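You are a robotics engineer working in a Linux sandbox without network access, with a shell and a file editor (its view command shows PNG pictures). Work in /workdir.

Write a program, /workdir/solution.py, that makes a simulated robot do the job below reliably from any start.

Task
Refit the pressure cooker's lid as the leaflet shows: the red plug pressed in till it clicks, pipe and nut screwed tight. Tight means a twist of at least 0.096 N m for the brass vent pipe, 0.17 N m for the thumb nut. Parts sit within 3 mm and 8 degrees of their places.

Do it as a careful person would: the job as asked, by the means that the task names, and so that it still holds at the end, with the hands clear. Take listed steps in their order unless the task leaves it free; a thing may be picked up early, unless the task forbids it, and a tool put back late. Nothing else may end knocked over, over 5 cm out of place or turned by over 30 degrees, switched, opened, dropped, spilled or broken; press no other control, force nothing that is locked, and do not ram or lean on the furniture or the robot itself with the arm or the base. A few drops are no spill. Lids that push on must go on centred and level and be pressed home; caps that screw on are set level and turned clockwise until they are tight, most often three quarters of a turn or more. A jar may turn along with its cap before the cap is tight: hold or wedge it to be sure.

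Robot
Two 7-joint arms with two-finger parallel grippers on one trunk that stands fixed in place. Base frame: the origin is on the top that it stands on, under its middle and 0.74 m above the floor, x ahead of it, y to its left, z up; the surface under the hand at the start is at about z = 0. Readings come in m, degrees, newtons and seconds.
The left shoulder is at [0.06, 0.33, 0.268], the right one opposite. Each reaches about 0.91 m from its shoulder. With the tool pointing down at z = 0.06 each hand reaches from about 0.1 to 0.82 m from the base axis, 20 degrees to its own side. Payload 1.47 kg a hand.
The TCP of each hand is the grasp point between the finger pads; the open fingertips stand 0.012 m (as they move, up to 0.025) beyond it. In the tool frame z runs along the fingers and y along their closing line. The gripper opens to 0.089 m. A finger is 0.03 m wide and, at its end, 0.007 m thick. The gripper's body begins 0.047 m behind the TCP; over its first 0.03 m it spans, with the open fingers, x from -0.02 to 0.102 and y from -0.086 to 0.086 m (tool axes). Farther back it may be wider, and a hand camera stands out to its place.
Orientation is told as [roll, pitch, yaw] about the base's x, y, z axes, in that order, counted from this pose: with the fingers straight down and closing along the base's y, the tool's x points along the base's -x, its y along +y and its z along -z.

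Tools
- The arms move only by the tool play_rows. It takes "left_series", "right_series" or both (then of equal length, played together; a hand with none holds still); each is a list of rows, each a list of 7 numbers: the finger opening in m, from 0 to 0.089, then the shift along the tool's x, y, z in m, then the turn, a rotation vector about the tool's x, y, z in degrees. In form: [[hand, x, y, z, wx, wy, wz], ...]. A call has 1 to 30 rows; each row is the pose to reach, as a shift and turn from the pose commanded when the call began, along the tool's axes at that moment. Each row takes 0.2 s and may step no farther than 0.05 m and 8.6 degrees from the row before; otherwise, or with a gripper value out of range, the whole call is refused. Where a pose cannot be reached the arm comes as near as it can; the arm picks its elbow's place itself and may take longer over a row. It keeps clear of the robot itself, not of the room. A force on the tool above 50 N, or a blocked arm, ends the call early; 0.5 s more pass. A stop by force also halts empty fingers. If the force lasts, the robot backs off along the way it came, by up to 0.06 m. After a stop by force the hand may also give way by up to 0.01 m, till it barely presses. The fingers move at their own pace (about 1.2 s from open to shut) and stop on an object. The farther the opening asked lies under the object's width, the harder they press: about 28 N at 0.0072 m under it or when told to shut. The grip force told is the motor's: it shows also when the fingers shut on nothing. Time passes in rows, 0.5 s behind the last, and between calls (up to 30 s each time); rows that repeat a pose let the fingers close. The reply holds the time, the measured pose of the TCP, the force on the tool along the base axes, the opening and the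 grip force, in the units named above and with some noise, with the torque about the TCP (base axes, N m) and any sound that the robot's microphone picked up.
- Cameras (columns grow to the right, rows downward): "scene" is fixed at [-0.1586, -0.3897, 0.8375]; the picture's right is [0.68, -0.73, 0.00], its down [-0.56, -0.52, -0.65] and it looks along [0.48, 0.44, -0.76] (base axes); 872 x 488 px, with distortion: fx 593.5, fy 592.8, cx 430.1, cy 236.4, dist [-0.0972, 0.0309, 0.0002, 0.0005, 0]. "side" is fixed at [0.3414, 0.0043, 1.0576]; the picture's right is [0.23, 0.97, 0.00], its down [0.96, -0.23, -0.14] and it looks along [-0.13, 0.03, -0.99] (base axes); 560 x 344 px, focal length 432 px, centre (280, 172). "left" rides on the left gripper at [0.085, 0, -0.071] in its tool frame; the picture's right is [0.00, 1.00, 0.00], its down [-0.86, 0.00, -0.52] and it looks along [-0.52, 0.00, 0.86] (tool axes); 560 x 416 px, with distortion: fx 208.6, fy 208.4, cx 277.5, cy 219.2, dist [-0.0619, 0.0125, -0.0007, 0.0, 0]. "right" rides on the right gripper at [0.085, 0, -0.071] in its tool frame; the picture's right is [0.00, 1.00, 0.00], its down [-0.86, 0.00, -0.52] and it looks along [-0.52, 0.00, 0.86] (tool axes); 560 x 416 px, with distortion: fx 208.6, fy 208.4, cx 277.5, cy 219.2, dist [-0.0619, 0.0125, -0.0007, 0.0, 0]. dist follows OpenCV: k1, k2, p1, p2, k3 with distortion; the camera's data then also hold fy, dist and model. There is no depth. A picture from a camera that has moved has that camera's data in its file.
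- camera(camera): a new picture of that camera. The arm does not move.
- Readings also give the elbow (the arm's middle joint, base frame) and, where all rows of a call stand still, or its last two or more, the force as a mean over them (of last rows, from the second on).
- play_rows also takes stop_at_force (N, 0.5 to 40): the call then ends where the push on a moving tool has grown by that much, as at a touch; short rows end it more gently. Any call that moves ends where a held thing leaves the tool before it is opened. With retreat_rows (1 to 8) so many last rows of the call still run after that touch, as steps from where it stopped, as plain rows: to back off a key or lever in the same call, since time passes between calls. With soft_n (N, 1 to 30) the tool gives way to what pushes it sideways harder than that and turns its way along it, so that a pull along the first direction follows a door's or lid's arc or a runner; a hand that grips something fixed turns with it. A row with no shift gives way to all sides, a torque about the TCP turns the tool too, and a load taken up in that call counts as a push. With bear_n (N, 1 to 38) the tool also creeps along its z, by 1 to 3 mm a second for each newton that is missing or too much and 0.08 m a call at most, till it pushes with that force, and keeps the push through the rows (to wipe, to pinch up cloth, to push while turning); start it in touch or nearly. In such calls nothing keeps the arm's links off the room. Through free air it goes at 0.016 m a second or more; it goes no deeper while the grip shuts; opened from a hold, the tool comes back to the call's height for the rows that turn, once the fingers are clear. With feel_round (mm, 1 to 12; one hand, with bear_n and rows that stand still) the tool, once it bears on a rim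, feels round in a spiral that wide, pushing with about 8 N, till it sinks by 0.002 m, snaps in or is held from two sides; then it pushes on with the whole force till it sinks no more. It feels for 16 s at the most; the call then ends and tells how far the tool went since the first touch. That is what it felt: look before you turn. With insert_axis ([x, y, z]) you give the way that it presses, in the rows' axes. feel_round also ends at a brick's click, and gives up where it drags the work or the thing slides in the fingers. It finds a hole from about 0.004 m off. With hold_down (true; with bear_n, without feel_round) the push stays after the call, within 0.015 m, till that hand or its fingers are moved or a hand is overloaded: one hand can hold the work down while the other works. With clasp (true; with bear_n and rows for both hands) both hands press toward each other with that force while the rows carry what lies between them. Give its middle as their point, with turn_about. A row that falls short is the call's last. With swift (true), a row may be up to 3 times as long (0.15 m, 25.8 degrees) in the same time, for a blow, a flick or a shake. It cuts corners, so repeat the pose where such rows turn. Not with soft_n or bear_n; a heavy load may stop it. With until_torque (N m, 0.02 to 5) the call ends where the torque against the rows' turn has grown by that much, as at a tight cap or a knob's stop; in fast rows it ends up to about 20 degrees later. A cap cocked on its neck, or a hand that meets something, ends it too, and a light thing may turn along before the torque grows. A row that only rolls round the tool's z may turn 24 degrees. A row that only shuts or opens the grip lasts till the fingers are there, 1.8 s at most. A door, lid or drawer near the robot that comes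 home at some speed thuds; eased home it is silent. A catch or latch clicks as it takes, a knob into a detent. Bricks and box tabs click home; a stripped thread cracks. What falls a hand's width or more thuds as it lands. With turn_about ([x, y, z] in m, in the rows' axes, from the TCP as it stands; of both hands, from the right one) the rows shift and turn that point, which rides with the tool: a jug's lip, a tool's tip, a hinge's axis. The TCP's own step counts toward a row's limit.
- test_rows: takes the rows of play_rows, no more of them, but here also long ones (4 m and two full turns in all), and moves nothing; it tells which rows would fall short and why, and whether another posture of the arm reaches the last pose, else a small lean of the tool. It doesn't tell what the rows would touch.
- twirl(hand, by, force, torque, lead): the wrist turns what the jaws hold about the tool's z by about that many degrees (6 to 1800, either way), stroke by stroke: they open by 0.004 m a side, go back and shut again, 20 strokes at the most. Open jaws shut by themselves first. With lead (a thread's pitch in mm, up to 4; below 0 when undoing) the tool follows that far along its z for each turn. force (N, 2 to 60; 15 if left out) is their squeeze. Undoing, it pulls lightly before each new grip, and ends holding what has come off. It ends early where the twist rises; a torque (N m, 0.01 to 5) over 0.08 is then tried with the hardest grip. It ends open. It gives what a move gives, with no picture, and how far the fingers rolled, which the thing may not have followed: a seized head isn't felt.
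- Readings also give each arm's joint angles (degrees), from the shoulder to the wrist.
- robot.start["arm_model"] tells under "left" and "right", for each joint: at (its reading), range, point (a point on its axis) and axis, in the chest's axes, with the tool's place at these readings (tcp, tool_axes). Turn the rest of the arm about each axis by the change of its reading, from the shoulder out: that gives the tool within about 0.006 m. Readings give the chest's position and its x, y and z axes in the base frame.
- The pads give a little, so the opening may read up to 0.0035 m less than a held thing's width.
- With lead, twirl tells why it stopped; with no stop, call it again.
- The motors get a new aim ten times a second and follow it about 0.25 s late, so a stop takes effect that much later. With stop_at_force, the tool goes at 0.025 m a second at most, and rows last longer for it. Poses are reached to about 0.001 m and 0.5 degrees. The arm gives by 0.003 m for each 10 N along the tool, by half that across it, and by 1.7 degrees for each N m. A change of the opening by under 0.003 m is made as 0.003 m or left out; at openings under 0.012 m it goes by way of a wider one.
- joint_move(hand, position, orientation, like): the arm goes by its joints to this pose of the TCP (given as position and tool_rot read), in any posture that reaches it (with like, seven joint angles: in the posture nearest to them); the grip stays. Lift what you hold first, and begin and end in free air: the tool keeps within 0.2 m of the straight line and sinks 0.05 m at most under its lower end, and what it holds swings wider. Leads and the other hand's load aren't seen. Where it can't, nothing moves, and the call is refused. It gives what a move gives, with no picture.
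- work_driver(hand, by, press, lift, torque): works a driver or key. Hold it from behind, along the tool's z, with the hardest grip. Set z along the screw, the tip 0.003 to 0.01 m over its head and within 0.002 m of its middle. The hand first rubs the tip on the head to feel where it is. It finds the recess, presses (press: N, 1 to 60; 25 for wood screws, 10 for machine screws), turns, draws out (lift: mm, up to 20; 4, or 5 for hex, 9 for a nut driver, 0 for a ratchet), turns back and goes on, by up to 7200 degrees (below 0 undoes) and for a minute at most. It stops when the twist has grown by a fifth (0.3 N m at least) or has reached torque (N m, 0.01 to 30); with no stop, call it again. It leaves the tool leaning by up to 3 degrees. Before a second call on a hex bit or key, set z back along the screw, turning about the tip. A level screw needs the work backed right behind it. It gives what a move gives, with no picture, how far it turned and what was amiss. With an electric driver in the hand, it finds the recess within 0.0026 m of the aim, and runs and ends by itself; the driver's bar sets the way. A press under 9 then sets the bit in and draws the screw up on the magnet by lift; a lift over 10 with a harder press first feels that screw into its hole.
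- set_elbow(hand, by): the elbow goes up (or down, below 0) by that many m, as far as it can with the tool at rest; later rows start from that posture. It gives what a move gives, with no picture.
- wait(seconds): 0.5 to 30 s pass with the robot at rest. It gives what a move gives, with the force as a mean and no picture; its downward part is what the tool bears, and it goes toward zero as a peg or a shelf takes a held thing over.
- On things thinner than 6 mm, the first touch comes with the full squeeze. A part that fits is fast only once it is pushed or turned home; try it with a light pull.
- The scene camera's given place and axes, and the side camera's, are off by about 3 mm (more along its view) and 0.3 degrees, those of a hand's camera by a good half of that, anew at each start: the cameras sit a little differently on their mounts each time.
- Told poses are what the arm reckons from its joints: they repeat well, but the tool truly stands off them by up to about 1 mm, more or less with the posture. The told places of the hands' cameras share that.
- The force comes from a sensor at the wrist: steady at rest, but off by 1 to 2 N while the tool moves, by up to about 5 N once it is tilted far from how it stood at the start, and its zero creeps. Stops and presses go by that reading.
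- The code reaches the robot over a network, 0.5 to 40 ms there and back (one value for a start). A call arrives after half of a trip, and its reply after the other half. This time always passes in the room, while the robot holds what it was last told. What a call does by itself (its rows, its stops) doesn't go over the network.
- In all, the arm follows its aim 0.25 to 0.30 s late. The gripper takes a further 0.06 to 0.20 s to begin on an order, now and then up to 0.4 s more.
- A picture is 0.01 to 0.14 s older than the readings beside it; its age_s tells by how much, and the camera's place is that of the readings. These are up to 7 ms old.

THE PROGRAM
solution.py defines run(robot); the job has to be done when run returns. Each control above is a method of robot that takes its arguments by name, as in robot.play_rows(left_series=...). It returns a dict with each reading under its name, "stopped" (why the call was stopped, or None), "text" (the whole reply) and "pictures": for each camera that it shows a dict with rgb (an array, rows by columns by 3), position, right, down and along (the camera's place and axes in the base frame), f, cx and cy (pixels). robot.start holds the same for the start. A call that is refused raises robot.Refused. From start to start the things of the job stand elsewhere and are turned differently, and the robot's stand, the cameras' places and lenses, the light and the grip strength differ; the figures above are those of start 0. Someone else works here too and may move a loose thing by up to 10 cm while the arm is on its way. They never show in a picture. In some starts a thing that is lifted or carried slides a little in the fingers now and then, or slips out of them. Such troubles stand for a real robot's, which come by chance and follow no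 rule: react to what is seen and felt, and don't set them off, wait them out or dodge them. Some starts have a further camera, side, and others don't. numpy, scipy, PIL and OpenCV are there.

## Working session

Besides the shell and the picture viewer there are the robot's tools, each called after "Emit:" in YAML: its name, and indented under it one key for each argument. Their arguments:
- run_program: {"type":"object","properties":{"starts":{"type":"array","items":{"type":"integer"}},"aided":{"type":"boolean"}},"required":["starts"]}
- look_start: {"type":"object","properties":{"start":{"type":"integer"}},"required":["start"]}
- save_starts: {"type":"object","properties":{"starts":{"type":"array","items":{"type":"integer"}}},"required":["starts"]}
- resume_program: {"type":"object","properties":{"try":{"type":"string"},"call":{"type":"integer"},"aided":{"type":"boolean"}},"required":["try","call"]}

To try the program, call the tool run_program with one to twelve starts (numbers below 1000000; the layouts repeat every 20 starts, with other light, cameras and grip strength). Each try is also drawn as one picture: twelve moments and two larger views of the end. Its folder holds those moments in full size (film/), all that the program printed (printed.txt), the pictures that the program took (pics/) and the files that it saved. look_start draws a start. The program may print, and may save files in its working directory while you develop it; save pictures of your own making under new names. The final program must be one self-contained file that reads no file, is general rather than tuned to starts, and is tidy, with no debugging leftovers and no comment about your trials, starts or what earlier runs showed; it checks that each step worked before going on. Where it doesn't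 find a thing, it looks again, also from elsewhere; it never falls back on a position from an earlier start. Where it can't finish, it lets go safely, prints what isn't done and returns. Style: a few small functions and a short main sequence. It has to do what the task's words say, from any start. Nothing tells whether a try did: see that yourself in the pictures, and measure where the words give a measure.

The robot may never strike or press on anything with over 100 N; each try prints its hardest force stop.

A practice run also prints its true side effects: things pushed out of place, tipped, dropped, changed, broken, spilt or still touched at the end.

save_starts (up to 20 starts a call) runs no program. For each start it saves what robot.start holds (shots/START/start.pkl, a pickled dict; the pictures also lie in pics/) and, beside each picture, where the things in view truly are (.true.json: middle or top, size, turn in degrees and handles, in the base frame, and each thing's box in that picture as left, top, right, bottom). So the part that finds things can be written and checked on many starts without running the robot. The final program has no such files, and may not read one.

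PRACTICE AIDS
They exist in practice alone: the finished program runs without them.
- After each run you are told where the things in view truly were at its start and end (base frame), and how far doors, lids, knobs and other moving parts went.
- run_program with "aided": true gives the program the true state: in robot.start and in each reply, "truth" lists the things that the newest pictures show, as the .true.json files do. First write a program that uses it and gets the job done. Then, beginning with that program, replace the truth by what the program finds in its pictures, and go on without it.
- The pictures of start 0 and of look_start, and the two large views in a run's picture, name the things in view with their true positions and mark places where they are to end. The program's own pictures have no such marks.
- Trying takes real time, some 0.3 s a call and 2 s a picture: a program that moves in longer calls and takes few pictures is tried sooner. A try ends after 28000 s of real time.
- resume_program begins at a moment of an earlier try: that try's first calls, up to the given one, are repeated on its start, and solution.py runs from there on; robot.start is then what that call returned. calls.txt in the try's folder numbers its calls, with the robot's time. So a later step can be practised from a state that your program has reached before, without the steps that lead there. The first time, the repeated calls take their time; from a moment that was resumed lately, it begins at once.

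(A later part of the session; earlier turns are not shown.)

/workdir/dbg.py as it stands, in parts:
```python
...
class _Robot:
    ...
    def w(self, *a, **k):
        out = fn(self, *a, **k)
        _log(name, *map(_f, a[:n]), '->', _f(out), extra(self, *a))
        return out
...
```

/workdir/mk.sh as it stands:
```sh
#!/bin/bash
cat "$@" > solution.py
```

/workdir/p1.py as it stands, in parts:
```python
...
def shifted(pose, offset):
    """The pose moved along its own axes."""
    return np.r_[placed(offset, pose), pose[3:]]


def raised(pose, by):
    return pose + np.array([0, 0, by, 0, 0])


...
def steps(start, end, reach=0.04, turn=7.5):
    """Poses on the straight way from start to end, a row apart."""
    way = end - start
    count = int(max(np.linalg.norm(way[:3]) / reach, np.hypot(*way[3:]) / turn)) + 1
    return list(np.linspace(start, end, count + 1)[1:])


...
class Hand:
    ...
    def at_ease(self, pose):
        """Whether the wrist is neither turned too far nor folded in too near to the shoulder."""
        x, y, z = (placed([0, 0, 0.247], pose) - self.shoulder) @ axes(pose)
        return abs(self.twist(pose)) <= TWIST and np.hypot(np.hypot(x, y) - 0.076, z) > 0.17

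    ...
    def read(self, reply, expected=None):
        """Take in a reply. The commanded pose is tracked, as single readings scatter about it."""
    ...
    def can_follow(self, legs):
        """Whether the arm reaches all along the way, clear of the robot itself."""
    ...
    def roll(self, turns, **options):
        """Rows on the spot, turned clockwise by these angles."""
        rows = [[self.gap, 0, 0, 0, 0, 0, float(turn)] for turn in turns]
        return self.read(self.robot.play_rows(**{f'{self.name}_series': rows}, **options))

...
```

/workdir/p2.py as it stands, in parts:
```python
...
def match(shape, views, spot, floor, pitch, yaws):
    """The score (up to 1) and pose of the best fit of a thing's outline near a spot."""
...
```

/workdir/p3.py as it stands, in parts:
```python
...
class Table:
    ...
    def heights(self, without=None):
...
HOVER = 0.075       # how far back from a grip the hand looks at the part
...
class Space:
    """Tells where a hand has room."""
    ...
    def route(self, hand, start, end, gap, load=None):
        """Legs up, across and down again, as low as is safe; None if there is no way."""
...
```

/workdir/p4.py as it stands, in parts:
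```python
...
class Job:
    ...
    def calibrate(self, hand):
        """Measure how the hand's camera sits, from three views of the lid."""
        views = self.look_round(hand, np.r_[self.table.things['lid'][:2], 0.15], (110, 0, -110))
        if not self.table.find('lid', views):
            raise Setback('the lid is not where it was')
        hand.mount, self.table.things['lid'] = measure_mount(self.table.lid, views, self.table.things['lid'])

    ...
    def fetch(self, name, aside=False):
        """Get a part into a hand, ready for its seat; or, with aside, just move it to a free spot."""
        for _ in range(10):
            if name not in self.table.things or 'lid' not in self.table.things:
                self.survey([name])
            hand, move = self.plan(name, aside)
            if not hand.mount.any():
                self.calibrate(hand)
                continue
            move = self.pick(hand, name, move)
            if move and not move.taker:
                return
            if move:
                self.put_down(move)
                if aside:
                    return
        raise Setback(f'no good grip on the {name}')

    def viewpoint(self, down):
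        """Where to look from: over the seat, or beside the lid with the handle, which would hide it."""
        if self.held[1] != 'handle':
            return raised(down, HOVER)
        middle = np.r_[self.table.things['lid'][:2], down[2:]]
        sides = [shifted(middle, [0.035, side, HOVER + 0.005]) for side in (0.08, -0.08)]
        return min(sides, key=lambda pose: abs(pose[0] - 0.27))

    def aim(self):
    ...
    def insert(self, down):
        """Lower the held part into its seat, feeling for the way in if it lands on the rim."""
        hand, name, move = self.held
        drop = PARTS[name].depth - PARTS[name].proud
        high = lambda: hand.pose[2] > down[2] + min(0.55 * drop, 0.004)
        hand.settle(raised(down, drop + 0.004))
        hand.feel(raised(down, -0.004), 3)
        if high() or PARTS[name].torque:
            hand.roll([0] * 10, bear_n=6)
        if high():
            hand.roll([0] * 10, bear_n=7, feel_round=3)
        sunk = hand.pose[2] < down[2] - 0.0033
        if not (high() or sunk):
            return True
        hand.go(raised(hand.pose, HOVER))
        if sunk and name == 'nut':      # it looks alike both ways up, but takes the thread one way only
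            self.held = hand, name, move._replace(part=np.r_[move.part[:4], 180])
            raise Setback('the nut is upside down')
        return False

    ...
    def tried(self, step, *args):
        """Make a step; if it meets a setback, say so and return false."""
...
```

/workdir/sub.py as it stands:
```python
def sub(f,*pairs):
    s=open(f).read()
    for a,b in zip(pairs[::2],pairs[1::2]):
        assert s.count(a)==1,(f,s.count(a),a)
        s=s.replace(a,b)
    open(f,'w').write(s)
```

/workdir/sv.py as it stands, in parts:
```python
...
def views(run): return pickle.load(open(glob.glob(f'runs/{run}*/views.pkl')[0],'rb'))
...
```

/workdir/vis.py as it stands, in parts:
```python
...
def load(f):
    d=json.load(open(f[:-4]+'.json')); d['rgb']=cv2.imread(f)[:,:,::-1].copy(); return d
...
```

View /workdir/v/a.png

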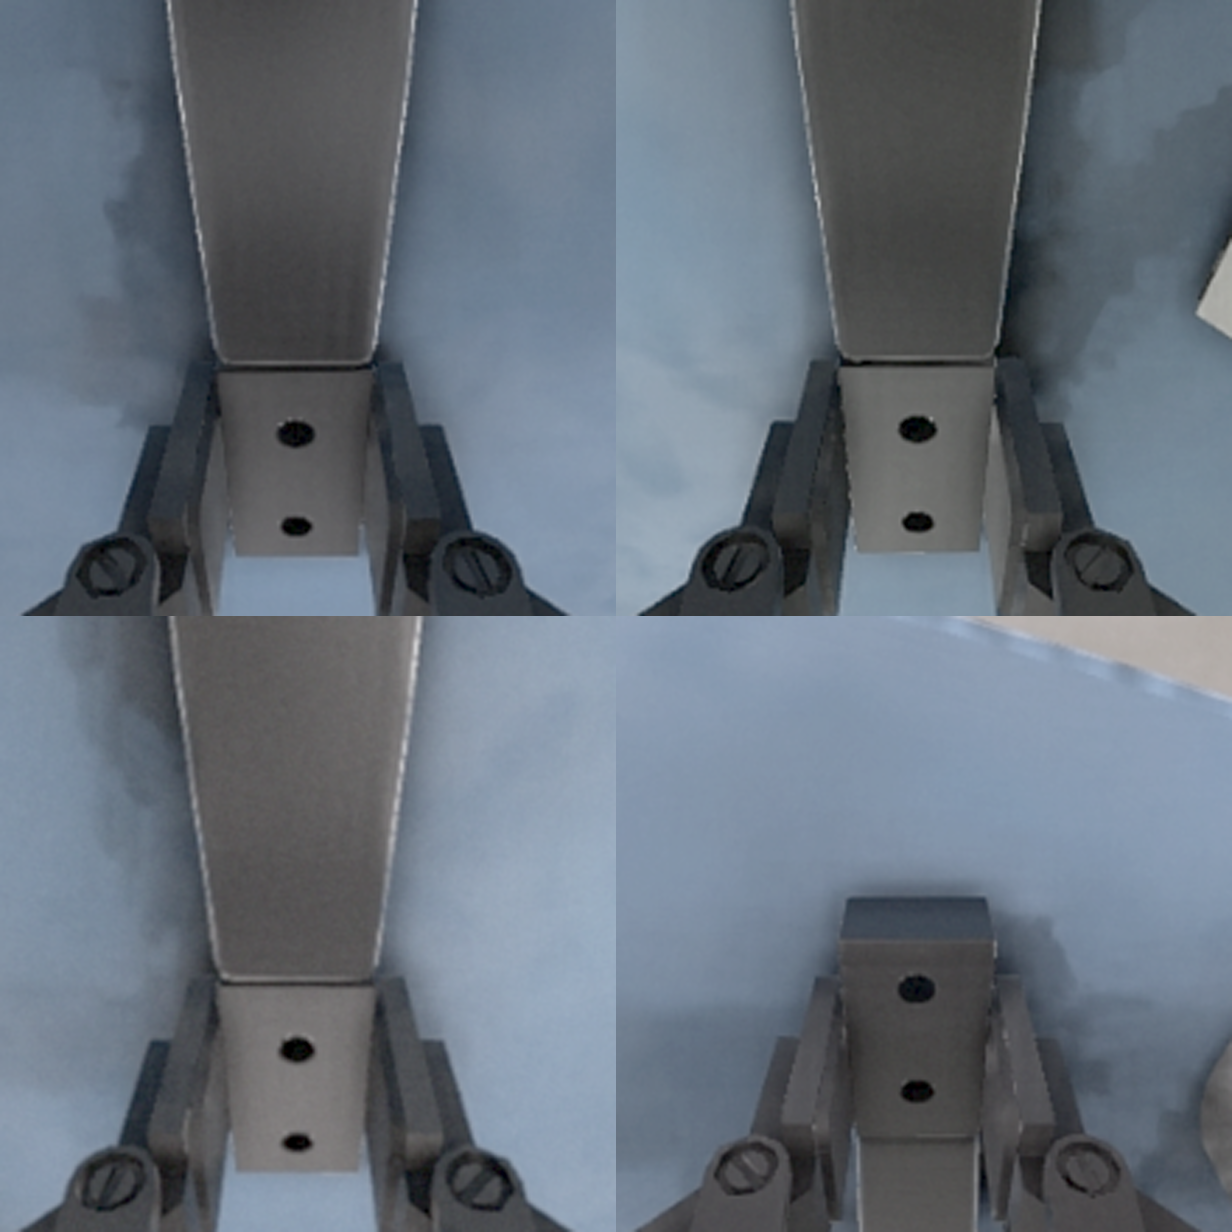

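View /workdir/runs/033_start42/film.png

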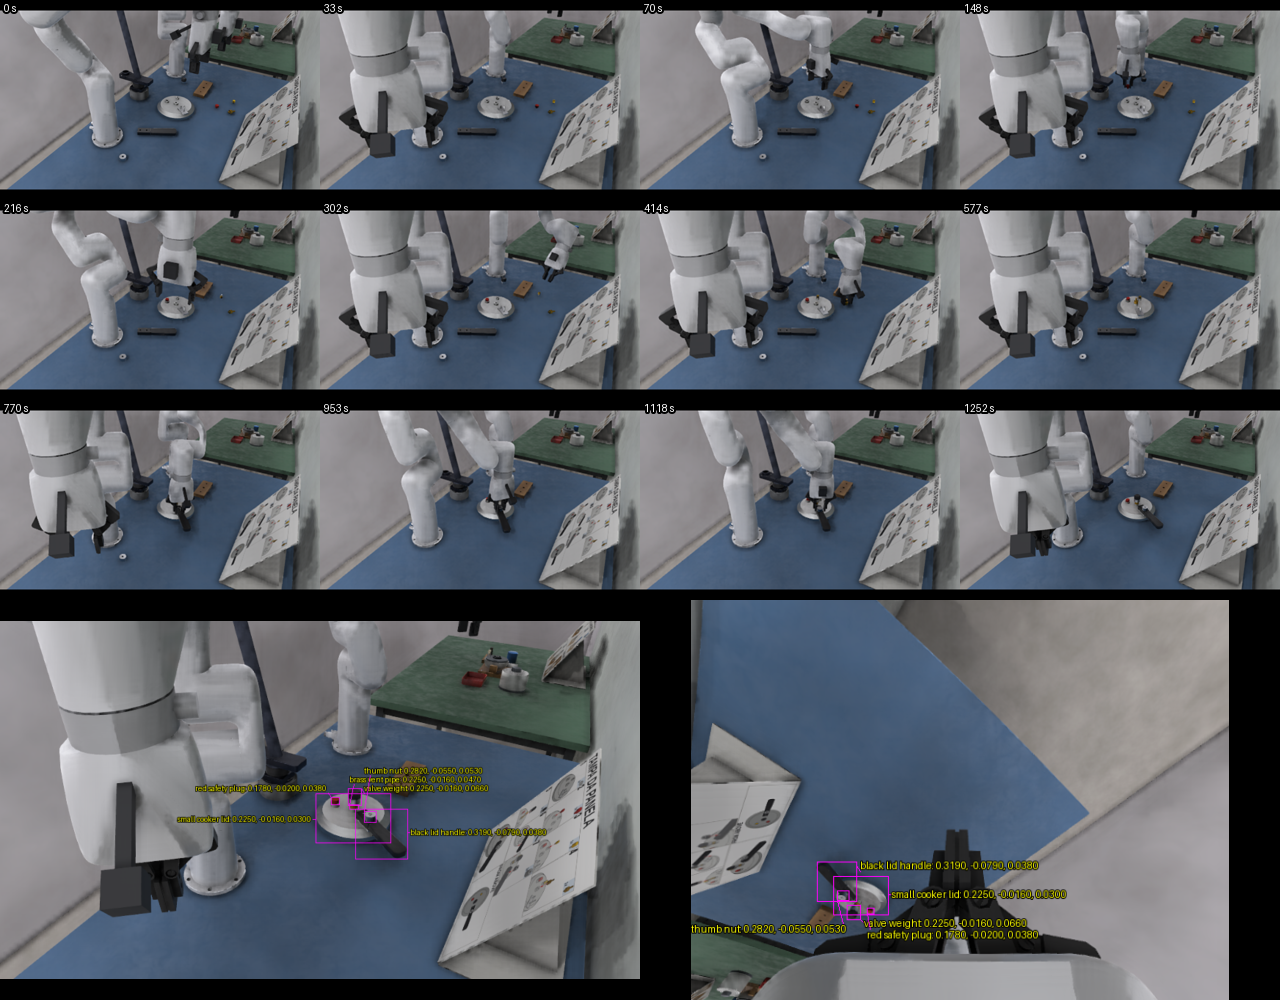

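```bash
cd /workdir && python3 - <<'E'
import glob,re,pickle
for d in sorted(glob.glob('runs/0[23]*')):
    try: L=open(d+'/log.txt').read().split('\n')
    except: continue
    last=None; out=[]
    for l in L:
        m=re.match(r'c(\d+) t\d+ plan (\w+) .*w(\d+)/\d+ goal\[\S+ \S+ (\S+)',l)
        if m: last=(m[2],m[3],m[4])
        if 'SETBACK' in l and ('left the tool' in l or 'not in the fingers' in l): out.append((l.split()[0],)+last)
    try:
        V=pickle.load(open(d+'/views.pkl','rb'))
        tl=[(v['call'],round(v['truth']['handle']['tilt'])) for v in V if v.get('truth') and 'handle' in v['truth']]
        ch=[b for a,b in zip(tl,tl[1:]) if abs(a[1]-b[1])>60]
    except Exception as e: ch=str(e)
    print(d[5:],[f'{o[0]}:{o[1]}/w{o[2]}' for o in out],'FLIP' if ch else '',ch or '')
E
```

```text
024_start10 []  
024_start12 []  Traceback (most recent call last):
  File "<stdin>", line 9, in <module>
TypeError: can only concatenate tuple (not "NoneType") to tuple
```

```bash
cd /workdir && cat > t48.py <<'E'
import glob,re,pickle,sys
for d in sorted(glob.glob(f'runs/{sys.argv[1]}*')):
    try: L=open(d+'/log.txt').read().split('\n')
    except: continue
    last=('?','?','?'); out=[]
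    for l in L:
        m=re.match(r'c(\d+) t\d+ plan (\w+) .*w(\d+)/\d+ goal\[\S+ \S+ (\S+)',l)
        if m: last=(m[2],m[3],m[4])
        if 'SETBACK' in l and ('left the tool' in l or 'not in the fingers' in l): out.append((l.split()[0],)+last)
    try:
        V=pickle.load(open(d+'/views.pkl','rb'))
        tl=[(v['call'],round(v['truth']['handle']['tilt'])) for v in V if v.get('truth') and 'handle' in v['truth']]
        ch=[b for a,b in zip(tl,tl[1:]) if abs(a[1]-b[1])>60]
    except Exception as e: ch=str(e)
    print(d[5:],[f'{o[0]}:{o[1]}/w{o[2]}' for o in out],'FLIP' if ch else '',ch or '')
E
python3 t48.py '02[5-9]'; python3 t48.py 03
```

```text
025_start1 []  
025_start11 []  
025_start12 []  
025_start13 ['c136:pin/w13', 'c204:pin/w13', 'c274:pin/w13', 'c349:pin/w13', 'c421:pin/w13']  
025_start2 ['c557:nut/w25']  
025_start3 ['c75:plug/w18', 'c123:plug/w18', 'c152:plug/w18', 'c326:plug/w18']  
025_start4 ['c78:plug/w18', 'c119:plug/w18', 'c164:plug/w18', 'c209:plug/w18', 'c255:plug/w18']  
025_start5 ['c112:pin/w13']  
025_start6 []  
025_start7 ['c297:weight/w29']  
025_start8 []  
025_start9 ['c341:weight/w29']  
026_start12 []  
027_start12 []  
028_start11 ['c76:plug/w18']  
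028_start13 ['c117:pin/w13', 'c241:pin/w13', 'c536:weight/w29']  
028_start3 ['c140:pipe/w19', 'c568:nut/w25']  
028_start7 ['c112:pin/w13', 'c263:pipe/w6', 'c446:handle/w31', 'c517:nut/w25']  
029_start11 ['c76:plug/w18']  
029_start12 []  
029_start13 []  
029_start2 ['c160:pipe/w6']  
029_start3 []  
029_start7 ['c190:pipe/w19']  
030_start11 ['c202:pipe/w6']  
030_start13 ['c169:pipe/w6', 'c512:handle/w31', 'c634:handle/w31', 'c826:handle/w31', 'c965:handle/w31', 'c1077:handle/w31', 'c1242:handle/w31', 'c1291:handle/w31']  
030_start14 ['c107:pin/w13', 'c480:handle/w28']  
030_start15 []  
030_start16 []  
030_start17 ['c105:pin/w13', 'c155:pin/w13']  
030_start18 ['c577:handle/w28']  
030_start19 []  
030_start4 ['c416:handle/w28']  
030_start5 ['c170:pipe/w19']  
032_start13 ['c282:weight/w29', 'c484:nut/w25']  
032_start14 ['c116:pin/w13', 'c443:nut/w25', 'c603:nut/w25']  
032_start15 []  
032_start18 []  
032_start23 []  
032_start27 []  
032_start33 []  
032_start35 ['c154:pin/w13']  
032_start4 ['c81:plug/w18', 'c378:handle/w28', 'c461:nut/w25']  
032_start5 ['c80:plug/w18']  
033_start40 ['c352:nut/w25', 'c396:nut/w25', 'c533:nut/w25']  
033_start41 ['c393:handle/w28']  
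033_start42 ['c113:pin/w13', 'c473:handle/w31', 'c572:nut/w25'] FLIP [(478, 180)]
033_start46 []  
033_start48 []  
033_start49 ['c100:plug/w18', 'c368:pipe/w19']  
033_start50 ['c141:pipe/w6', 'c432:nut/w25']  
033_start51 []  
033_start52 []  
033_start56 []  
033_start57 []  
033_start59 ['c312:handle/w28']  
```

```bash
cd /workdir && for d in runs/033_*; do echo -n "${d:9}: "; python3 - $d <<'E'
import re,sys
out=[]
for l in open(sys.argv[1]+'/log.txt'):
    m=re.search(r"'bear_n': (1[03])\}.*Mz (\S+)",l)
    if m: out.append(m[2])
    if ' tighten ' in l: out.append('['+l.split('-> ')[1].strip()+']')
    if re.search(r' fit (pipe|nut)',l): out.append('|')
print(' '.join(out))
E
done; grep -h "HEARD" runs/033_*/log.txt | awk '{$1="";$2="";print}' | sort | uniq -c; grep -h -i "50 N\|force on the tool" runs/033_start42/log.txt | grep -v stop_at_force | cut -c1-200
```

```text
start40: 0.08 0.11 0.15 [True] | 0.07 0.12 0.18 0.21 0.12 0.23 [True] |
start41: 0.1 0.14 0.17 [True] | 0.12 0.19 0.25 [True] |
start42: 0.1 0.12 0.13 0.15 [True] | 0.12 0.19 0.21 0.18 0.2 0.19 0.14 0.11 0.02 0.27 [True] |
start46: 0.11 0.12 0.18 [True] |
start48: 0.11 0.13 [True] | 0.12 0.14 0.1 0.06 0.17 0.21 0.25 [True] |
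start49: 0.08 0.1 0.12 [True] | 0.13 0.21 0.22 0.21 0.25 [True] |
start50: 0.09 0.11 0.15 [True] | 0.16 0.27 [True] |
start51: 0.05 0.14 [True] | 0.03 0.11 0.16 0.2 0.04 0.2 0.21 0.28 [True] |
start52: 0.08 0.13 0.13 0.17 [True] | 0.15 0.22 [True] |
start56: 0.11 0.14 0.14 0.17 [True] | 0.13 0.19 0.14 0.09 0.13 0.05 0.05 0.18 0.26 [True] |
start57: 0.09 0.12 0.15 [True] | 0.08 0.17 0.23 [True] |
start59: 0.1 0.12 0.06 0.09 0.13 [True] | 0.13 0.2 0.27 [True] |
     12   HEARD snap
      3   HEARD thud
c99 t167      {'bear_n': 25} [172.6 -16.8  71.5] 108.2 F [-0.6, 0.3, 1.5] Mz 0.01 gap 0.0 r 4: the force on the tool passed its li
```

```bash
cd /workdir && python3 - <<'E'
from sub import sub
sub('p4.py',
'''        """Where to look from: over the seat, or beside the lid with the handle, which would hide it."""
        if self.held[1] != 'handle':
            return raised(down, HOVER)
        middle = np.r_[self.table.things['lid'][:2], down[2:]]
        sides = [shifted(middle, [0.035, side, HOVER + 0.005]) for side in (0.08, -0.08)]
        return min(sides, key=lambda pose: abs(pose[0] - 0.27))
''',
'''        """Where to look from: over the seat or, if it can, beside the lid with the handle, which hides much."""
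        hand, name, _ = self.held
        over, middle = raised(down, HOVER), np.r_[self.table.things['lid'][:2], down[2:]]
        sides = [shifted(middle, [0.035, side, HOVER + 0.005]) for side in (0.08, -0.08) if name == 'handle']
        for pose in sorted(sides, key=lambda pose: abs(pose[0] - 0.27)):
            legs = Space(self.table.heights()).route(hand, hand.pose, pose, hand.width, hand.load)
            if legs is not None and hand.at_ease(pose) and hand.can_follow(legs + [steps(pose, over)]):
                return pose
        return over
''',
'''            hand.roll([0] * 10, bear_n=6)
''','''            hand.roll([0] * (10 + int(300 * drop)), bear_n=6)
''',
'''            if not hand.mount.any():
                self.calibrate(hand)
                continue
''','''            if not hand.mount.any() and self.tried(self.calibrate, hand):
                continue
''')
E
cat t34.py | head -50; cat rp.py
```

```text
"""planner on random drop places next to obstacles (no test_rows)"""
from rp import *
import time,collections
rng=np.random.default_rng(int(sys.argv[1])); N=int(sys.argv[2]); touch=float(sys.argv[3])
Hand.can_follow=lambda s,l:True
Job.make_room=lambda s,h:None
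runs=sorted(r.split('/')[1] for r in glob.glob('runs/025*/views.pkl')); stat=collections.Counter(); o=[]
for run in runs:
    job=state(run,70); T=job.table; T.seated.clear(); base=dict(T.things)
    for h in job.hands: h.pose=h.parking()
    for k in range(N):
        T.things.clear(); T.things.update(base); T.seated.clear()
        i=rng.choice([0,1,2,3,5]); name=list(PARTS)[i]
        for n in list(PARTS)[:i]: T.seated.append(n); T.things.pop(n,None)
        T.things.pop(name,None); sh=SHAPES[name]
        pitch=90 if name=='pipe' else rng.choice([0,90,90,180])
        H=T.heights(); occ=H>0
        if 'handle' in T.seated: pass
        while True:
            p=np.r_[rng.uniform(.05,.5),rng.uniform(-.35,.35),sh.rest(pitch),rng.uniform(0,360),pitch]
            if not (footprint(placed(sh.points,p),.003)&occ).any(): break
        if touch>=0:
            dd,ix=ndimage.distance_transform_edt(~occ,return_indices=True); c=cells(p[:3]); to=GROUND[ix[0][c],ix[1][c],:2]-p[:2]; to/=np.linalg.norm(to)
            while not (footprint(placed(sh.points,p))&occ).any(): p[:2]+=.001*to
            p[:2]-=touch*to
        T.things[name]=p; t0=time.time()
        try: hand,move=job.plan(name,False); r='ok'
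        except Setback: r='FAIL'
        stat[name,pitch,r]+=1
        if r=='FAIL':
            print(run,name,p,'%.1fs'%(time.time()-t0)); im=hmap(job,None,2); c=cells(p[:3]); y,x=2*(399-c[0]),2*(599-c[1])
            im=cv2.copyMakeBorder(im,100,100,100,100,0)[y:y+200,x:x+200].copy(); cv2.putText(im,'%s %d'%(name,pitch),(3,15),0,.5,(0,0,0),1); o.append(im)
print(sorted(stat.items())); print(sum(v for k,v in stat.items() if k[2]=='FAIL'),sum(stat.values()))
if o: mont(o[:35],'v/a.png',7)
"""offline replay helpers: state(run, call) -> job with fake robot"""
import sys,glob,pickle
exec(open('p1.py').read()+open('p2.py').read()+open('p3.py').read()+open('p4.py').read())
from mont import mont
np.set_printoptions(precision=4, suppress=True, linewidth=200)
def views(run): return pickle.load(open(glob.glob(f'runs/{run}/views.pkl')[0],'rb'))
def mk(d):
    return View(d['picture'],np.zeros(6) if d['mount'] is None else d['mount'],[placed(p,d['pose']) for p in finger_boxes(d['width'])+([] if d['load'] is None else [d['load']])])
class Fake:
    class Refused(Exception): pass
    def __init__(s,st): s.start=st
def state(run,call):
    D=views(run); s=int(run.split('start')[1])%20
    job=Job(Fake(pickle.load(open(f'shots/{s}/start.pkl','rb'))))
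    job.table.bare[:]=False
    job.table.learn(mk(d) for d in D if d['call']<=call and (d['pose'][2]>.2))
    last=[d for d in D if d['call']<=call][-1]
    nxt=[d for d in D if d['call']>call]
    src=nxt[0] if nxt else last
    job.table.things.update(src['things']); job.table.seated.extend(src['seated'])
    for d in D:
        if d['call']<=call:
            for n,p in d['things'].items(): job.table.bare|=footprint(placed(job.table.shapes[n].points,p),.012)
    return job
def hmap(job,name=None,sc=2):
    h=job.table.heights(name)
    im=cv2.applyColorMap(np.uint8(np.clip(np.sqrt(h/.15),0,1)*255),cv2.COLORMAP_JET); im[h==0]=255
    for n,p in job.table.things.items():
        c=cells(p[:3]); cv2.putText(im,n[:3],(int(c[1]),int(c[0])),0,.3,(0,0,0)) if 0 else cv2.circle(im,(int(c[1]),int(c[0])),2,(0,0,0),-1)
    return cv2.resize(im[::-1,::-1],None,fx=sc,fy=sc,interpolation=cv2.INTER_NEAREST)
```

```bash
cd /workdir && (time python3 t34.py 1 8 0.004 2>&1 | tail -22 | cut -c1-400) 2>&1 | grep -v "^$\|user\|sys"
```

```text
025_start1 pipe [  0.4776  -0.2041   0.0093 341.5138  90.    ] 0.1s
025_start1 plug [ 0.0872 -0.0377  0.009  73.2439 90.    ] 0.1s
025_start1 nut [  0.0828   0.0382   0.0125 279.6059  90.    ] 0.1s
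025_start11 weight [  0.1508  -0.3216   0.0143 230.8781  90.    ] 0.1s
025_start11 weight [  0.0377   0.0706   0.0143 259.1674  90.    ] 0.1s
025_start12 nut [  0.5457  -0.2449   0.007  173.5965 180.    ] 0.1s
025_start12 nut [  0.5451  -0.3051   0.007  297.1756 180.    ] 0.1s
025_start13 nut [  0.4157   0.0677   0.0125 330.3692  90.    ] 0.1s
025_start2 plug [  0.5216  -0.0774   0.0095 350.8894 180.    ] 0.2s
025_start3 pin [ 0.139   0.3378  0.0065 94.3728 90.    ] 0.1s
025_start4 nut [  0.0923   0.0252   0.0125 162.374   90.    ] 0.1s
025_start8 pipe [  0.4968   0.1024   0.0093 100.3565  90.    ] 0.1s
025_start9 nut [  0.0366   0.0656   0.007  158.3771   0.    ] 0.1s
025_start9 pin [  0.1245  -0.2864   0.0105 141.7411 180.    ] 0.2s
[(('nut', np.int64(0), 'FAIL'), 1), (('nut', np.int64(0), 'ok'), 6), (('nut', np.int64(90), 'FAIL'), 3), (('nut', np.int64(90), 'ok'), 6), (('nut', np.int64(180), 'FAIL'), 2), (('nut', np.int64(180), 'ok'), 5), (('pin', np.int64(0), 'ok'), 5), (('pin', np.int64(90), 'FAIL'), 1), (('pin', np.int64(90), 'ok'), 8), (('pin', np.int64(180), 'FAIL'), 1), (('pin', np.int64(180), 'ok'), 3), (('pipe', 90, 
14 96
real	0m24.284s
```

View /workdir/v/a.png

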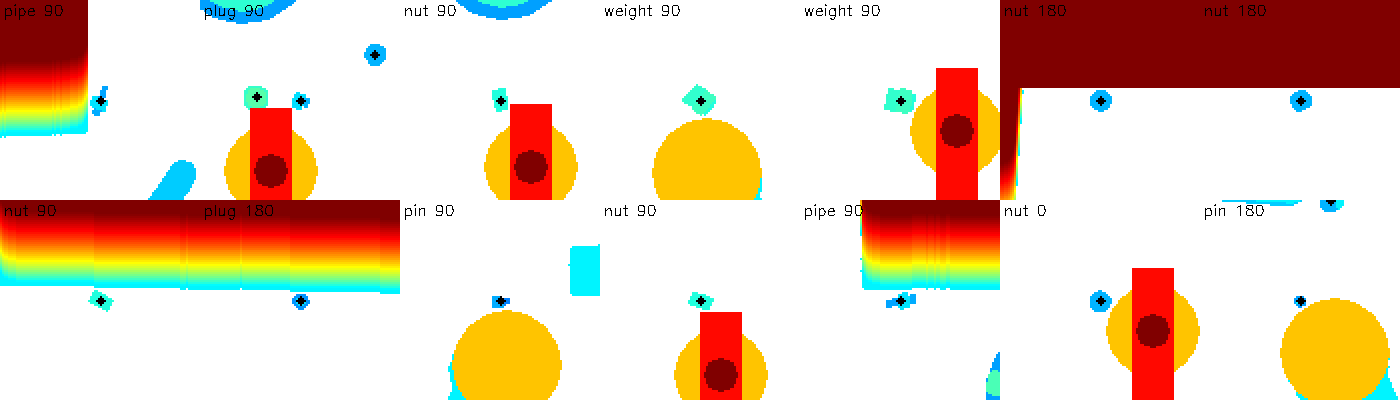

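```bash
cd /workdir && ./mk.sh p1.py p2.py p3.py p4.py dbg.py && python3 -c "import ast;ast.parse(open('solution.py').read())"
```

```text
(no output)
```

Emit:
run_program:
  starts: [66,73,75,78,60,61,62,63,64,65,67,69]
  aided: true

```text
start 66: the program ran to its end; ended at 792 s after 487 calls; force stops 0; side effects: none; picture: runs/034_start66/film.png
truly, at the start (base frame, m): small cooker lid middle [0.175, -0.117, 0.03], turned -178.0 degrees; yellow pressure pin middle [0.458, 0.066, 0.011], turned 92.0 degrees; valve weight middle [0.134, 0.027, 0.016], turned -178.0 degrees; black lid handle middle [0.369, -0.182, 0.008], turned -146.0 degrees; red safety plug middle [0.311, -0.044, 0.01], turned 12.0 degrees; brass vent pipe middle [0.284, 0.351, 0.01], turned -168.0 degrees; thumb nut middle [0.415, -0.062, 0.007], turned 9.0 degrees; leaflet middle [0.618, -0.061, 0.133], turned -92.0 degrees; valve board middle [0.28, 0.22, 0.009], turned -90.0 degrees
truly, at the end (base frame, m): small cooker lid middle [0.174, -0.12, 0.03], turned -178.0 degrees; yellow pressure pin middle [0.211, -0.149, 0.038], turned 49.0 degrees; valve weight middle [0.174, -0.12, 0.066], turned 105.0 degrees; black lid handle middle [0.061, -0.124, 0.038], turned -178.0 degrees; red safety plug middle [0.209, -0.089, 0.038], turned 2.0 degrees; brass vent pipe middle [0.174, -0.12, 0.047], turned 59.0 degrees; thumb nut middle [0.104, -0.122, 0.053], turned 58.0 degrees
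The lid is refitted.
END calls 487 tests 22 t 792 real 1490 cpu 36

start 73: the program ran to its end; ended at 1269 s after 803 calls; force stops 0; side effects: none; picture: runs/034_start73/film.png
truly, at the start (base frame, m): small cooker lid middle [0.226, -0.117, 0.03], turned -74.0 degrees; yellow pressure pin middle [0.266, 0.059, 0.011], turned -176.0 degrees; valve weight middle [0.311, 0.277, 0.016], turned -14.0 degrees; black lid handle middle [-0.01, -0.187, 0.008], turned -107.0 degrees; red safety plug middle [0.114, 0.127, 0.01], turned -97.0 degrees; brass vent pipe middle [0.286, 0.168, 0.01], turned -20.0 degrees; thumb nut middle [0.374, -0.104, 0.007], turned 7.0 degrees; leaflet middle [0.527, -0.014, 0.133], turned -91.0 degrees; valve board middle [0.18, 0.27, 0.009], turned -90.0 degrees
truly, at the end (base frame, m): small cooker lid middle [0.227, -0.121, 0.03], turned -76.0 degrees; yellow pressure pin middle [0.248, -0.079, 0.038], turned 169.0 degrees; valve weight middle [0.228, -0.122, 0.066], turned -86.0 degrees; black lid handle middle [0.255, -0.231, 0.038], turned -76.0 degrees; red safety plug middle [0.19, -0.093, 0.038], turned -128.0 degrees; brass vent pipe middle [0.227, -0.121, 0.047], turned -52.0 degrees; thumb nut middle [0.244, -0.189, 0.053], turned 84.0 degrees
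Setback: the left hand did not get through: stopped in row 2 (left hand): the held thing left the tool; the commanded pose is now the measured one
Setback: the left hand did not get through: stopped in row 1 (left hand): the held thing left the tool; the commanded pose is now the measured one
Setback: the left hand did not get through: stopped in row 2 (left hand): the held thing left the tool; the commanded pose is now the measured one
Setback: the left hand did not get through: stopped in row 7 (left hand): the held thing left the tool; the commanded pose is now the measured one
The lid is refitted.
END calls 803 tests 50 t 1269 real 2116 cpu 81

start 75: the program ran to its end; ended at 5576 s after 3386 calls; force stops 0; side effects: none; picture: runs/034_start75/film.png
truly, at the start (base frame, m): small cooker lid middle [0.262, -0.142, 0.03], turned -132.0 degrees; yellow pressure pin middle [0.353, 0.227, 0.011], turned 148.0 degrees; valve weight middle [0.186, 0.064, 0.016], turned 40.0 degrees; black lid handle middle [0.341, -0.419, 0.008], turned 121.0 degrees; red safety plug middle [0.157, 0.211, 0.01], turned -126.0 degrees; brass vent pipe middle [0.193, 0.297, 0.01], turned 137.0 degrees; thumb nut middle [0.488, -0.394, 0.007], turned -149.0 degrees; leaflet middle [0.574, -0.106, 0.133], turned -90.0 degrees; valve board middle [0.28, 0.22, 0.009], turned -90.0 degrees
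truly, at the end (base frame, m): small cooker lid middle [0.262, -0.144, 0.03], turned -133.0 degrees; yellow pressure pin middle [0.308, -0.138, 0.038], turned 100.0 degrees; valve weight middle [0.262, -0.144, 0.066], turned 125.0 degrees; black lid handle middle [0.36, 0.034, 0.016], turned 52.0 degrees; red safety plug middle [0.264, -0.097, 0.038], turned 59.0 degrees; brass vent pipe middle [0.262, -0.144, 0.047], turned -14.0 degrees; thumb nut middle [0.488, -0.394, 0.007], turned -149.0 degrees
Setback: the plug is not in the fingers
Setback: the left hand did not get through: stopped in row 4 (left hand): the held thing left the tool; the commanded pose is now the measured one
Setback: the left hand did not get through: stopped in row 1 (left hand): the held thing left the tool; the commanded pose is now the measured one
Setback: not found: handle
Setback: not found: handle
Setback: not found: handle
Setback: not found: handle
Setback: not found: handle
Setback: not found: handle
Setback: not found: handle
Setback: not found: handle
Setback: not found: handle
Setback: not found: handle
Setback: the handle is not where it was
Setback: not found: handle
Setback: not found: handle
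Setback: not found: handle
Setback: not found: handle
Setback: not found: handle
Setback: not found: handle
Setback: not found: handle
Setback: not found: handle
Setback: not found: handle
Setback: not found: handle
Setback: not found: handle
Setback: not found: handle
Setback: not found: handle
Setback: not found: handle
Setback: not found: handle
Setback: not found: handle
Setback: not found: handle
Setback: not found: handle
Setback: not found: handle
Setback: not found: handle
Setback: not found: handle
Setback: not found: handle
Setback: not found: handle
Not done: handle, nut.
END calls 3386 tests 73 t 5576 real 6988 cpu 722

start 78: the program ran to its end; ended at 1463 s after 935 calls; force stops 0; side effects: none; picture: runs/034_start78/film.png
truly, at the start (base frame, m): small cooker lid middle [0.395, 0.123, 0.03], turned -71.0 degrees; yellow pressure pin middle [0.109, 0.249, 0.011], turned -74.0 degrees; valve weight middle [0.384, 0.329, 0.016], turned -51.0 degrees; black lid handle middle [0.387, -0.239, 0.008], turned -106.0 degrees; red safety plug middle [0.185, 0.27, 0.01], turned -28.0 degrees; brass vent pipe middle [0.206, 0.144, 0.01], turned 138.0 degrees; thumb nut middle [0.22, 0.007, 0.007], turned -89.0 degrees; leaflet middle [0.634, 0.1, 0.133], turned -90.0 degrees; valve board middle [0.28, 0.37, 0.009], turned -90.0 degrees
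truly, at the end (base frame, m): small cooker lid middle [0.394, 0.131, 0.03], turned -83.0 degrees; yellow pressure pin middle [0.419, 0.171, 0.038], turned -166.0 degrees; valve weight middle [0.394, 0.131, 0.066], turned -84.0 degrees; black lid handle middle [0.409, 0.019, 0.038], turned -82.0 degrees; red safety plug middle [0.359, 0.163, 0.038], turned 125.0 degrees; brass vent pipe middle [0.394, 0.131, 0.047], turned 163.0 degrees; thumb nut middle [0.403, 0.062, 0.053], turned -13.0 degrees; valve board middle [0.28, 0.37, 0.009], turned -90.0 degrees
Setback: the plug is not home
Setback: the plug is not home
Setback: the plug is not home
Setback: the plug is not home
Setback: the plug is not home
The lid is refitted.
END calls 935 tests 57 t 1463 real 2375 cpu 73

start 60: the program ran to its end; ended at 770 s after 475 calls; force stops 0; side effects: none; picture: runs/034_start60/film.png
truly, at the start (base frame, m): small cooker lid middle [0.222, -0.067, 0.03], turned 116.0 degrees; yellow pressure pin middle [0.385, 0.144, 0.011], turned 44.0 degrees; valve weight middle [0.385, 0.229, 0.016], turned -109.0 degrees; black lid handle middle [0.407, -0.168, 0.008], turned 101.0 degrees; red safety plug middle [0.236, 0.083, 0.01], turned 117.0 degrees; brass vent pipe middle [0.272, 0.383, 0.01], turned -157.0 degrees; thumb nut middle [0.287, -0.224, 0.007], turned 157.0 degrees; leaflet middle [0.558, 0.029, 0.133], turned -90.0 degrees; valve board middle [0.23, 0.27, 0.009], turned -90.0 degrees
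truly, at the end (base frame, m): small cooker lid middle [0.221, -0.067, 0.03], turned 114.0 degrees; yellow pressure pin middle [0.208, -0.112, 0.038], turned -1.0 degrees; valve weight middle [0.221, -0.068, 0.066], turned -162.0 degrees; black lid handle middle [0.175, 0.036, 0.038], turned 114.0 degrees; red safety plug middle [0.263, -0.088, 0.038], turned 111.0 degrees; brass vent pipe middle [0.221, -0.067, 0.047], turned 50.0 degrees; thumb nut middle [0.193, -0.003, 0.053], turned -78.0 degrees
The lid is refitted.
END calls 475 tests 17 t 770 real 1506 cpu 36

start 61: the program ran to its end; ended at 857 s after 523 calls; force stops 0; side effects: none; picture: runs/034_start61/film.png
truly, at the start (base frame, m): small cooker lid middle [0.276, 0.037, 0.03], turned -69.0 degrees; yellow pressure pin middle [0.226, 0.513, 0.011], turned 132.0 degrees; valve weight middle [0.092, 0.019, 0.016], turned -94.0 degrees; black lid handle middle [0.335, -0.27, 0.008], turned -34.0 degrees; red safety plug middle [0.24, 0.245, 0.01], turned 42.0 degrees; brass vent pipe middle [0.301, 0.303, 0.01], turned 26.0 degrees; thumb nut middle [0.146, -0.131, 0.007], turned -70.0 degrees; leaflet middle [0.523, 0.026, 0.133], turned -88.0 degrees; valve board middle [0.18, 0.32, 0.009], turned -90.0 degrees
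truly, at the end (base frame, m): small cooker lid middle [0.28, 0.035, 0.03], turned -70.0 degrees; yellow pressure pin middle [0.296, 0.079, 0.038], turned 48.0 degrees; valve weight middle [0.28, 0.034, 0.066], turned -88.0 degrees; black lid handle middle [0.319, -0.071, 0.038], turned -70.0 degrees; red safety plug middle [0.24, 0.059, 0.038], turned 88.0 degrees; brass vent pipe middle [0.28, 0.035, 0.047], turned 38.0 degrees; thumb nut middle [0.304, -0.031, 0.053], turned 37.0 degrees
The lid is refitted.
END calls 523 tests 21 t 857 real 1624 cpu 39

start 62: the program ran to its end; ended at 1101 s after 725 calls; force stops 0; side effects: none; picture: runs/034_start62/film.png
truly, at the start (base frame, m): small cooker lid middle [0.219, -0.011, 0.03], turned -34.0 degrees; yellow pressure pin middle [0.458, 0.173, 0.011], turned 97.0 degrees; valve weight middle [0.151, 0.241, 0.016], turned -131.0 degrees; black lid handle middle [0.226, -0.208, 0.008], turned 28.0 degrees; red safety plug middle [0.393, 0.094, 0.01], turned 16.0 degrees; brass vent pipe middle [0.467, 0.087, 0.01], turned 43.0 degrees; thumb nut middle [0.185, -0.392, 0.007], turned -152.0 degrees; leaflet middle [0.624, -0.11, 0.133], turned -92.0 degrees; valve board middle [0.28, 0.22, 0.009], turned -90.0 degrees
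truly, at the end (base frame, m): small cooker lid middle [0.219, -0.011, 0.03], turned -34.0 degrees; yellow pressure pin middle [0.207, 0.034, 0.038], turned 30.0 degrees; valve weight middle [0.22, -0.011, 0.066], turned -58.0 degrees; black lid handle middle [0.313, -0.074, 0.038], turned -34.0 degrees; red safety plug middle [0.173, -0.015, 0.038], turned -26.0 degrees; brass vent pipe middle [0.219, -0.011, 0.047], turned -100.0 degrees; thumb nut middle [0.277, -0.05, 0.053], turned 59.0 degrees
Setback: the handle is not in the fingers
Setback: the right hand did not get through: stopped in row 12 (right hand): the held thing left the tool; the commanded pose is now the measured one
The lid is refitted.
END calls 725 tests 69 t 1101 real 1961 cpu 62

start 63: the program ran to its end; ended at 1159 s after 725 calls; force stops 0; side effects: none; picture: runs/034_start63/film.png
truly, at the start (base frame, m): small cooker lid middle [0.255, -0.092, 0.03], turned 153.0 degrees; yellow pressure pin middle [0.047, -0.102, 0.011], turned 38.0 degrees; valve weight middle [0.314, 0.088, 0.016], turned -30.0 degrees; black lid handle middle [0.214, -0.373, 0.008], turned 31.0 degrees; red safety plug middle [0.384, 0.091, 0.01], turned -93.0 degrees; brass vent pipe middle [0.118, 0.085, 0.01], turned -19.0 degrees; thumb nut middle [0.374, -0.369, 0.007], turned -173.0 degrees; leaflet middle [0.534, -0.1, 0.133], turned -90.0 degrees; valve board middle [0.18, 0.17, 0.009], turned -90.0 degrees
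truly, at the end (base frame, m): small cooker lid middle [0.254, -0.092, 0.03], turned 151.0 degrees; yellow pressure pin middle [0.272, -0.135, 0.038], turned 63.0 degrees; valve weight middle [0.255, -0.091, 0.066], turned -52.0 degrees; black lid handle middle [0.155, -0.038, 0.038], turned 151.0 degrees; red safety plug middle [0.3, -0.083, 0.038], turned -109.0 degrees; brass vent pipe middle [0.254, -0.092, 0.047], turned -82.0 degrees; thumb nut middle [0.193, -0.058, 0.053], turned 3.0 degrees
Setback: the left hand did not get through: stopped in row 2 (left hand): the held thing left the tool; the commanded pose is now the measured one
Setback: the left hand did not get through: stopped in row 2 (left hand): the held thing left the tool; the commanded pose is now the measured one
Setback: the right hand did not get through: stopped in row 7 (right hand): the held thing left the tool; the commanded pose is now the measured one
The lid is refitted.
END calls 725 tests 33 t 1159 real 1961 cpu 68

start 64: the program ran to its end; ended at 1102 s after 704 calls; force stops 0; side effects: none; picture: runs/034_start64/film.png
truly, at the start (base frame, m): small cooker lid middle [0.393, -0.11, 0.03], turned -145.0 degrees; yellow pressure pin middle [0.195, -0.092, 0.011], turned -37.0 degrees; valve weight middle [0.303, 0.317, 0.016], turned -132.0 degrees; black lid handle middle [0.45, -0.399, 0.008], turned 87.0 degrees; red safety plug middle [0.167, -0.034, 0.01], turned -33.0 degrees; brass vent pipe middle [0.218, 0.185, 0.01], turned 112.0 degrees; thumb nut middle [0.34, -0.281, 0.007], turned -132.0 degrees; valve board middle [0.28, 0.12, 0.009], turned -90.0 degrees; leaflet middle [0.634, -0.15, 0.133], turned -90.0 degrees
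truly, at the end (base frame, m): small cooker lid middle [0.395, -0.112, 0.03], turned -146.0 degrees; yellow pressure pin middle [0.441, -0.116, 0.038], turned -73.0 degrees; valve weight middle [0.395, -0.112, 0.066], turned -175.0 degrees; black lid handle middle [0.302, -0.177, 0.038], turned -145.0 degrees; red safety plug middle [0.408, -0.067, 0.038], turned -8.0 degrees; brass vent pipe middle [0.395, -0.112, 0.047], turned -105.0 degrees; thumb nut middle [0.337, -0.152, 0.053], turned -25.0 degrees
Setback: the pipe is not in the fingers
Setback: the right hand did not get through: stopped in row 2 (right hand): the held thing left the tool; the commanded pose is now the measured one
Setback: the pipe does not go into its seat
The lid is refitted.
END calls 704 tests 28 t 1102 real 1904 cpu 62

start 65: the program ran to its end; ended at 951 s after 558 calls; force stops 0; side effects: none; picture: runs/034_start65/film.png
truly, at the start (base frame, m): small cooker lid middle [0.339, 0.082, 0.03], turned 83.0 degrees; yellow pressure pin middle [0.071, 0.121, 0.011], turned 139.0 degrees; valve weight middle [0.179, 0.094, 0.016], turned 166.0 degrees; black lid handle middle [0.231, -0.146, 0.008], turned 104.0 degrees; red safety plug middle [0.294, 0.41, 0.01], turned -139.0 degrees; brass vent pipe middle [0.161, 0.285, 0.01], turned -86.0 degrees; thumb nut middle [0.396, -0.127, 0.007], turned 51.0 degrees; leaflet middle [0.578, 0.047, 0.133], turned -93.0 degrees; valve board middle [0.23, 0.32, 0.009], turned -90.0 degrees
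truly, at the end (base frame, m): small cooker lid middle [0.341, 0.079, 0.03], turned 80.0 degrees; yellow pressure pin middle [0.305, 0.049, 0.038], turned 95.0 degrees; valve weight middle [0.341, 0.079, 0.066], turned -177.0 degrees; black lid handle middle [0.359, 0.191, 0.038], turned 81.0 degrees; red safety plug middle [0.364, 0.038, 0.038], turned 159.0 degrees; brass vent pipe middle [0.341, 0.079, 0.047], turned -57.0 degrees; thumb nut middle [0.353, 0.148, 0.053], turned -169.0 degrees
Setback: the left hand did not get through: stopped in row 1 (left hand): the held thing left the tool; the commanded pose is now the measured one
Setback: the nut is not in the fingers
The lid is refitted.
END calls 558 tests 20 t 951 real 1762 cpu 51

start 67: the program ran to its end; ended at 956 s after 609 calls; force stops 0; side effects: none; picture: runs/034_start67/film.png
truly, at the start (base frame, m): small cooker lid middle [0.175, -0.02, 0.03], turned -74.0 degrees; yellow pressure pin middle [0.321, -0.08, 0.011], turned 138.0 degrees; valve weight middle [0.373, -0.049, 0.016], turned 57.0 degrees; black lid handle middle [0.51, -0.219, 0.008], turned 171.0 degrees; red safety plug middle [0.408, 0.202, 0.01], turned -59.0 degrees; brass vent pipe middle [0.166, 0.165, 0.01], turned 146.0 degrees; thumb nut middle [0.364, -0.166, 0.007], turned 173.0 degrees; leaflet middle [0.602, 0.053, 0.133], turned -86.0 degrees; valve board middle [0.28, 0.22, 0.009], turned -90.0 degrees
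truly, at the end (base frame, m): small cooker lid middle [0.179, -0.022, 0.03], turned -82.0 degrees; yellow pressure pin middle [0.203, 0.018, 0.038], turned 155.0 degrees; valve weight middle [0.179, -0.022, 0.066], turned 29.0 degrees; black lid handle middle [0.195, -0.134, 0.038], turned -82.0 degrees; red safety plug middle [0.144, 0.01, 0.038], turned 77.0 degrees; brass vent pipe middle [0.179, -0.022, 0.047], turned 75.0 degrees; thumb nut middle [0.188, -0.091, 0.053], turned -70.0 degrees
Setback: the plug is not in the fingers
The lid is refitted.
END calls 609 tests 25 t 956 real 1738 cpu 48

start 69: the program ran to its end; ended at 936 s after 588 calls; force stops 0; side effects: none; picture: runs/034_start69/film.png
truly, at the start (base frame, m): small cooker lid middle [0.285, 0.054, 0.03], turned -90.0 degrees; yellow pressure pin middle [0.166, 0.021, 0.011], turned 6.0 degrees; valve weight middle [0.427, 0.079, 0.016], turned 111.0 degrees; black lid handle middle [0.266, -0.208, 0.008], turned -94.0 degrees; red safety plug middle [0.138, 0.19, 0.01], turned 103.0 degrees; brass vent pipe middle [0.264, 0.386, 0.01], turned -13.0 degrees; thumb nut middle [0.249, -0.324, 0.007], turned 89.0 degrees; leaflet middle [0.574, -0.03, 0.133], turned -88.0 degrees; valve board middle [0.23, 0.27, 0.009], turned -90.0 degrees
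truly, at the end (base frame, m): small cooker lid middle [0.29, 0.054, 0.03], turned -94.0 degrees; yellow pressure pin middle [0.322, 0.088, 0.038], turned 37.0 degrees; valve weight middle [0.29, 0.054, 0.066], turned 78.0 degrees; black lid handle middle [0.284, -0.059, 0.038], turned -93.0 degrees; red safety plug middle [0.262, 0.092, 0.038], turned -161.0 degrees; brass vent pipe middle [0.29, 0.054, 0.047], turned -100.0 degrees; thumb nut middle [0.286, -0.016, 0.053], turned -166.0 degrees
Setback: the left hand did not get through: stopped in row 1 (left hand): the held thing left the tool; the commanded pose is now the measured one
The lid is refitted.
END calls 588 tests 44 t 936 real 1699 cpu 50
```

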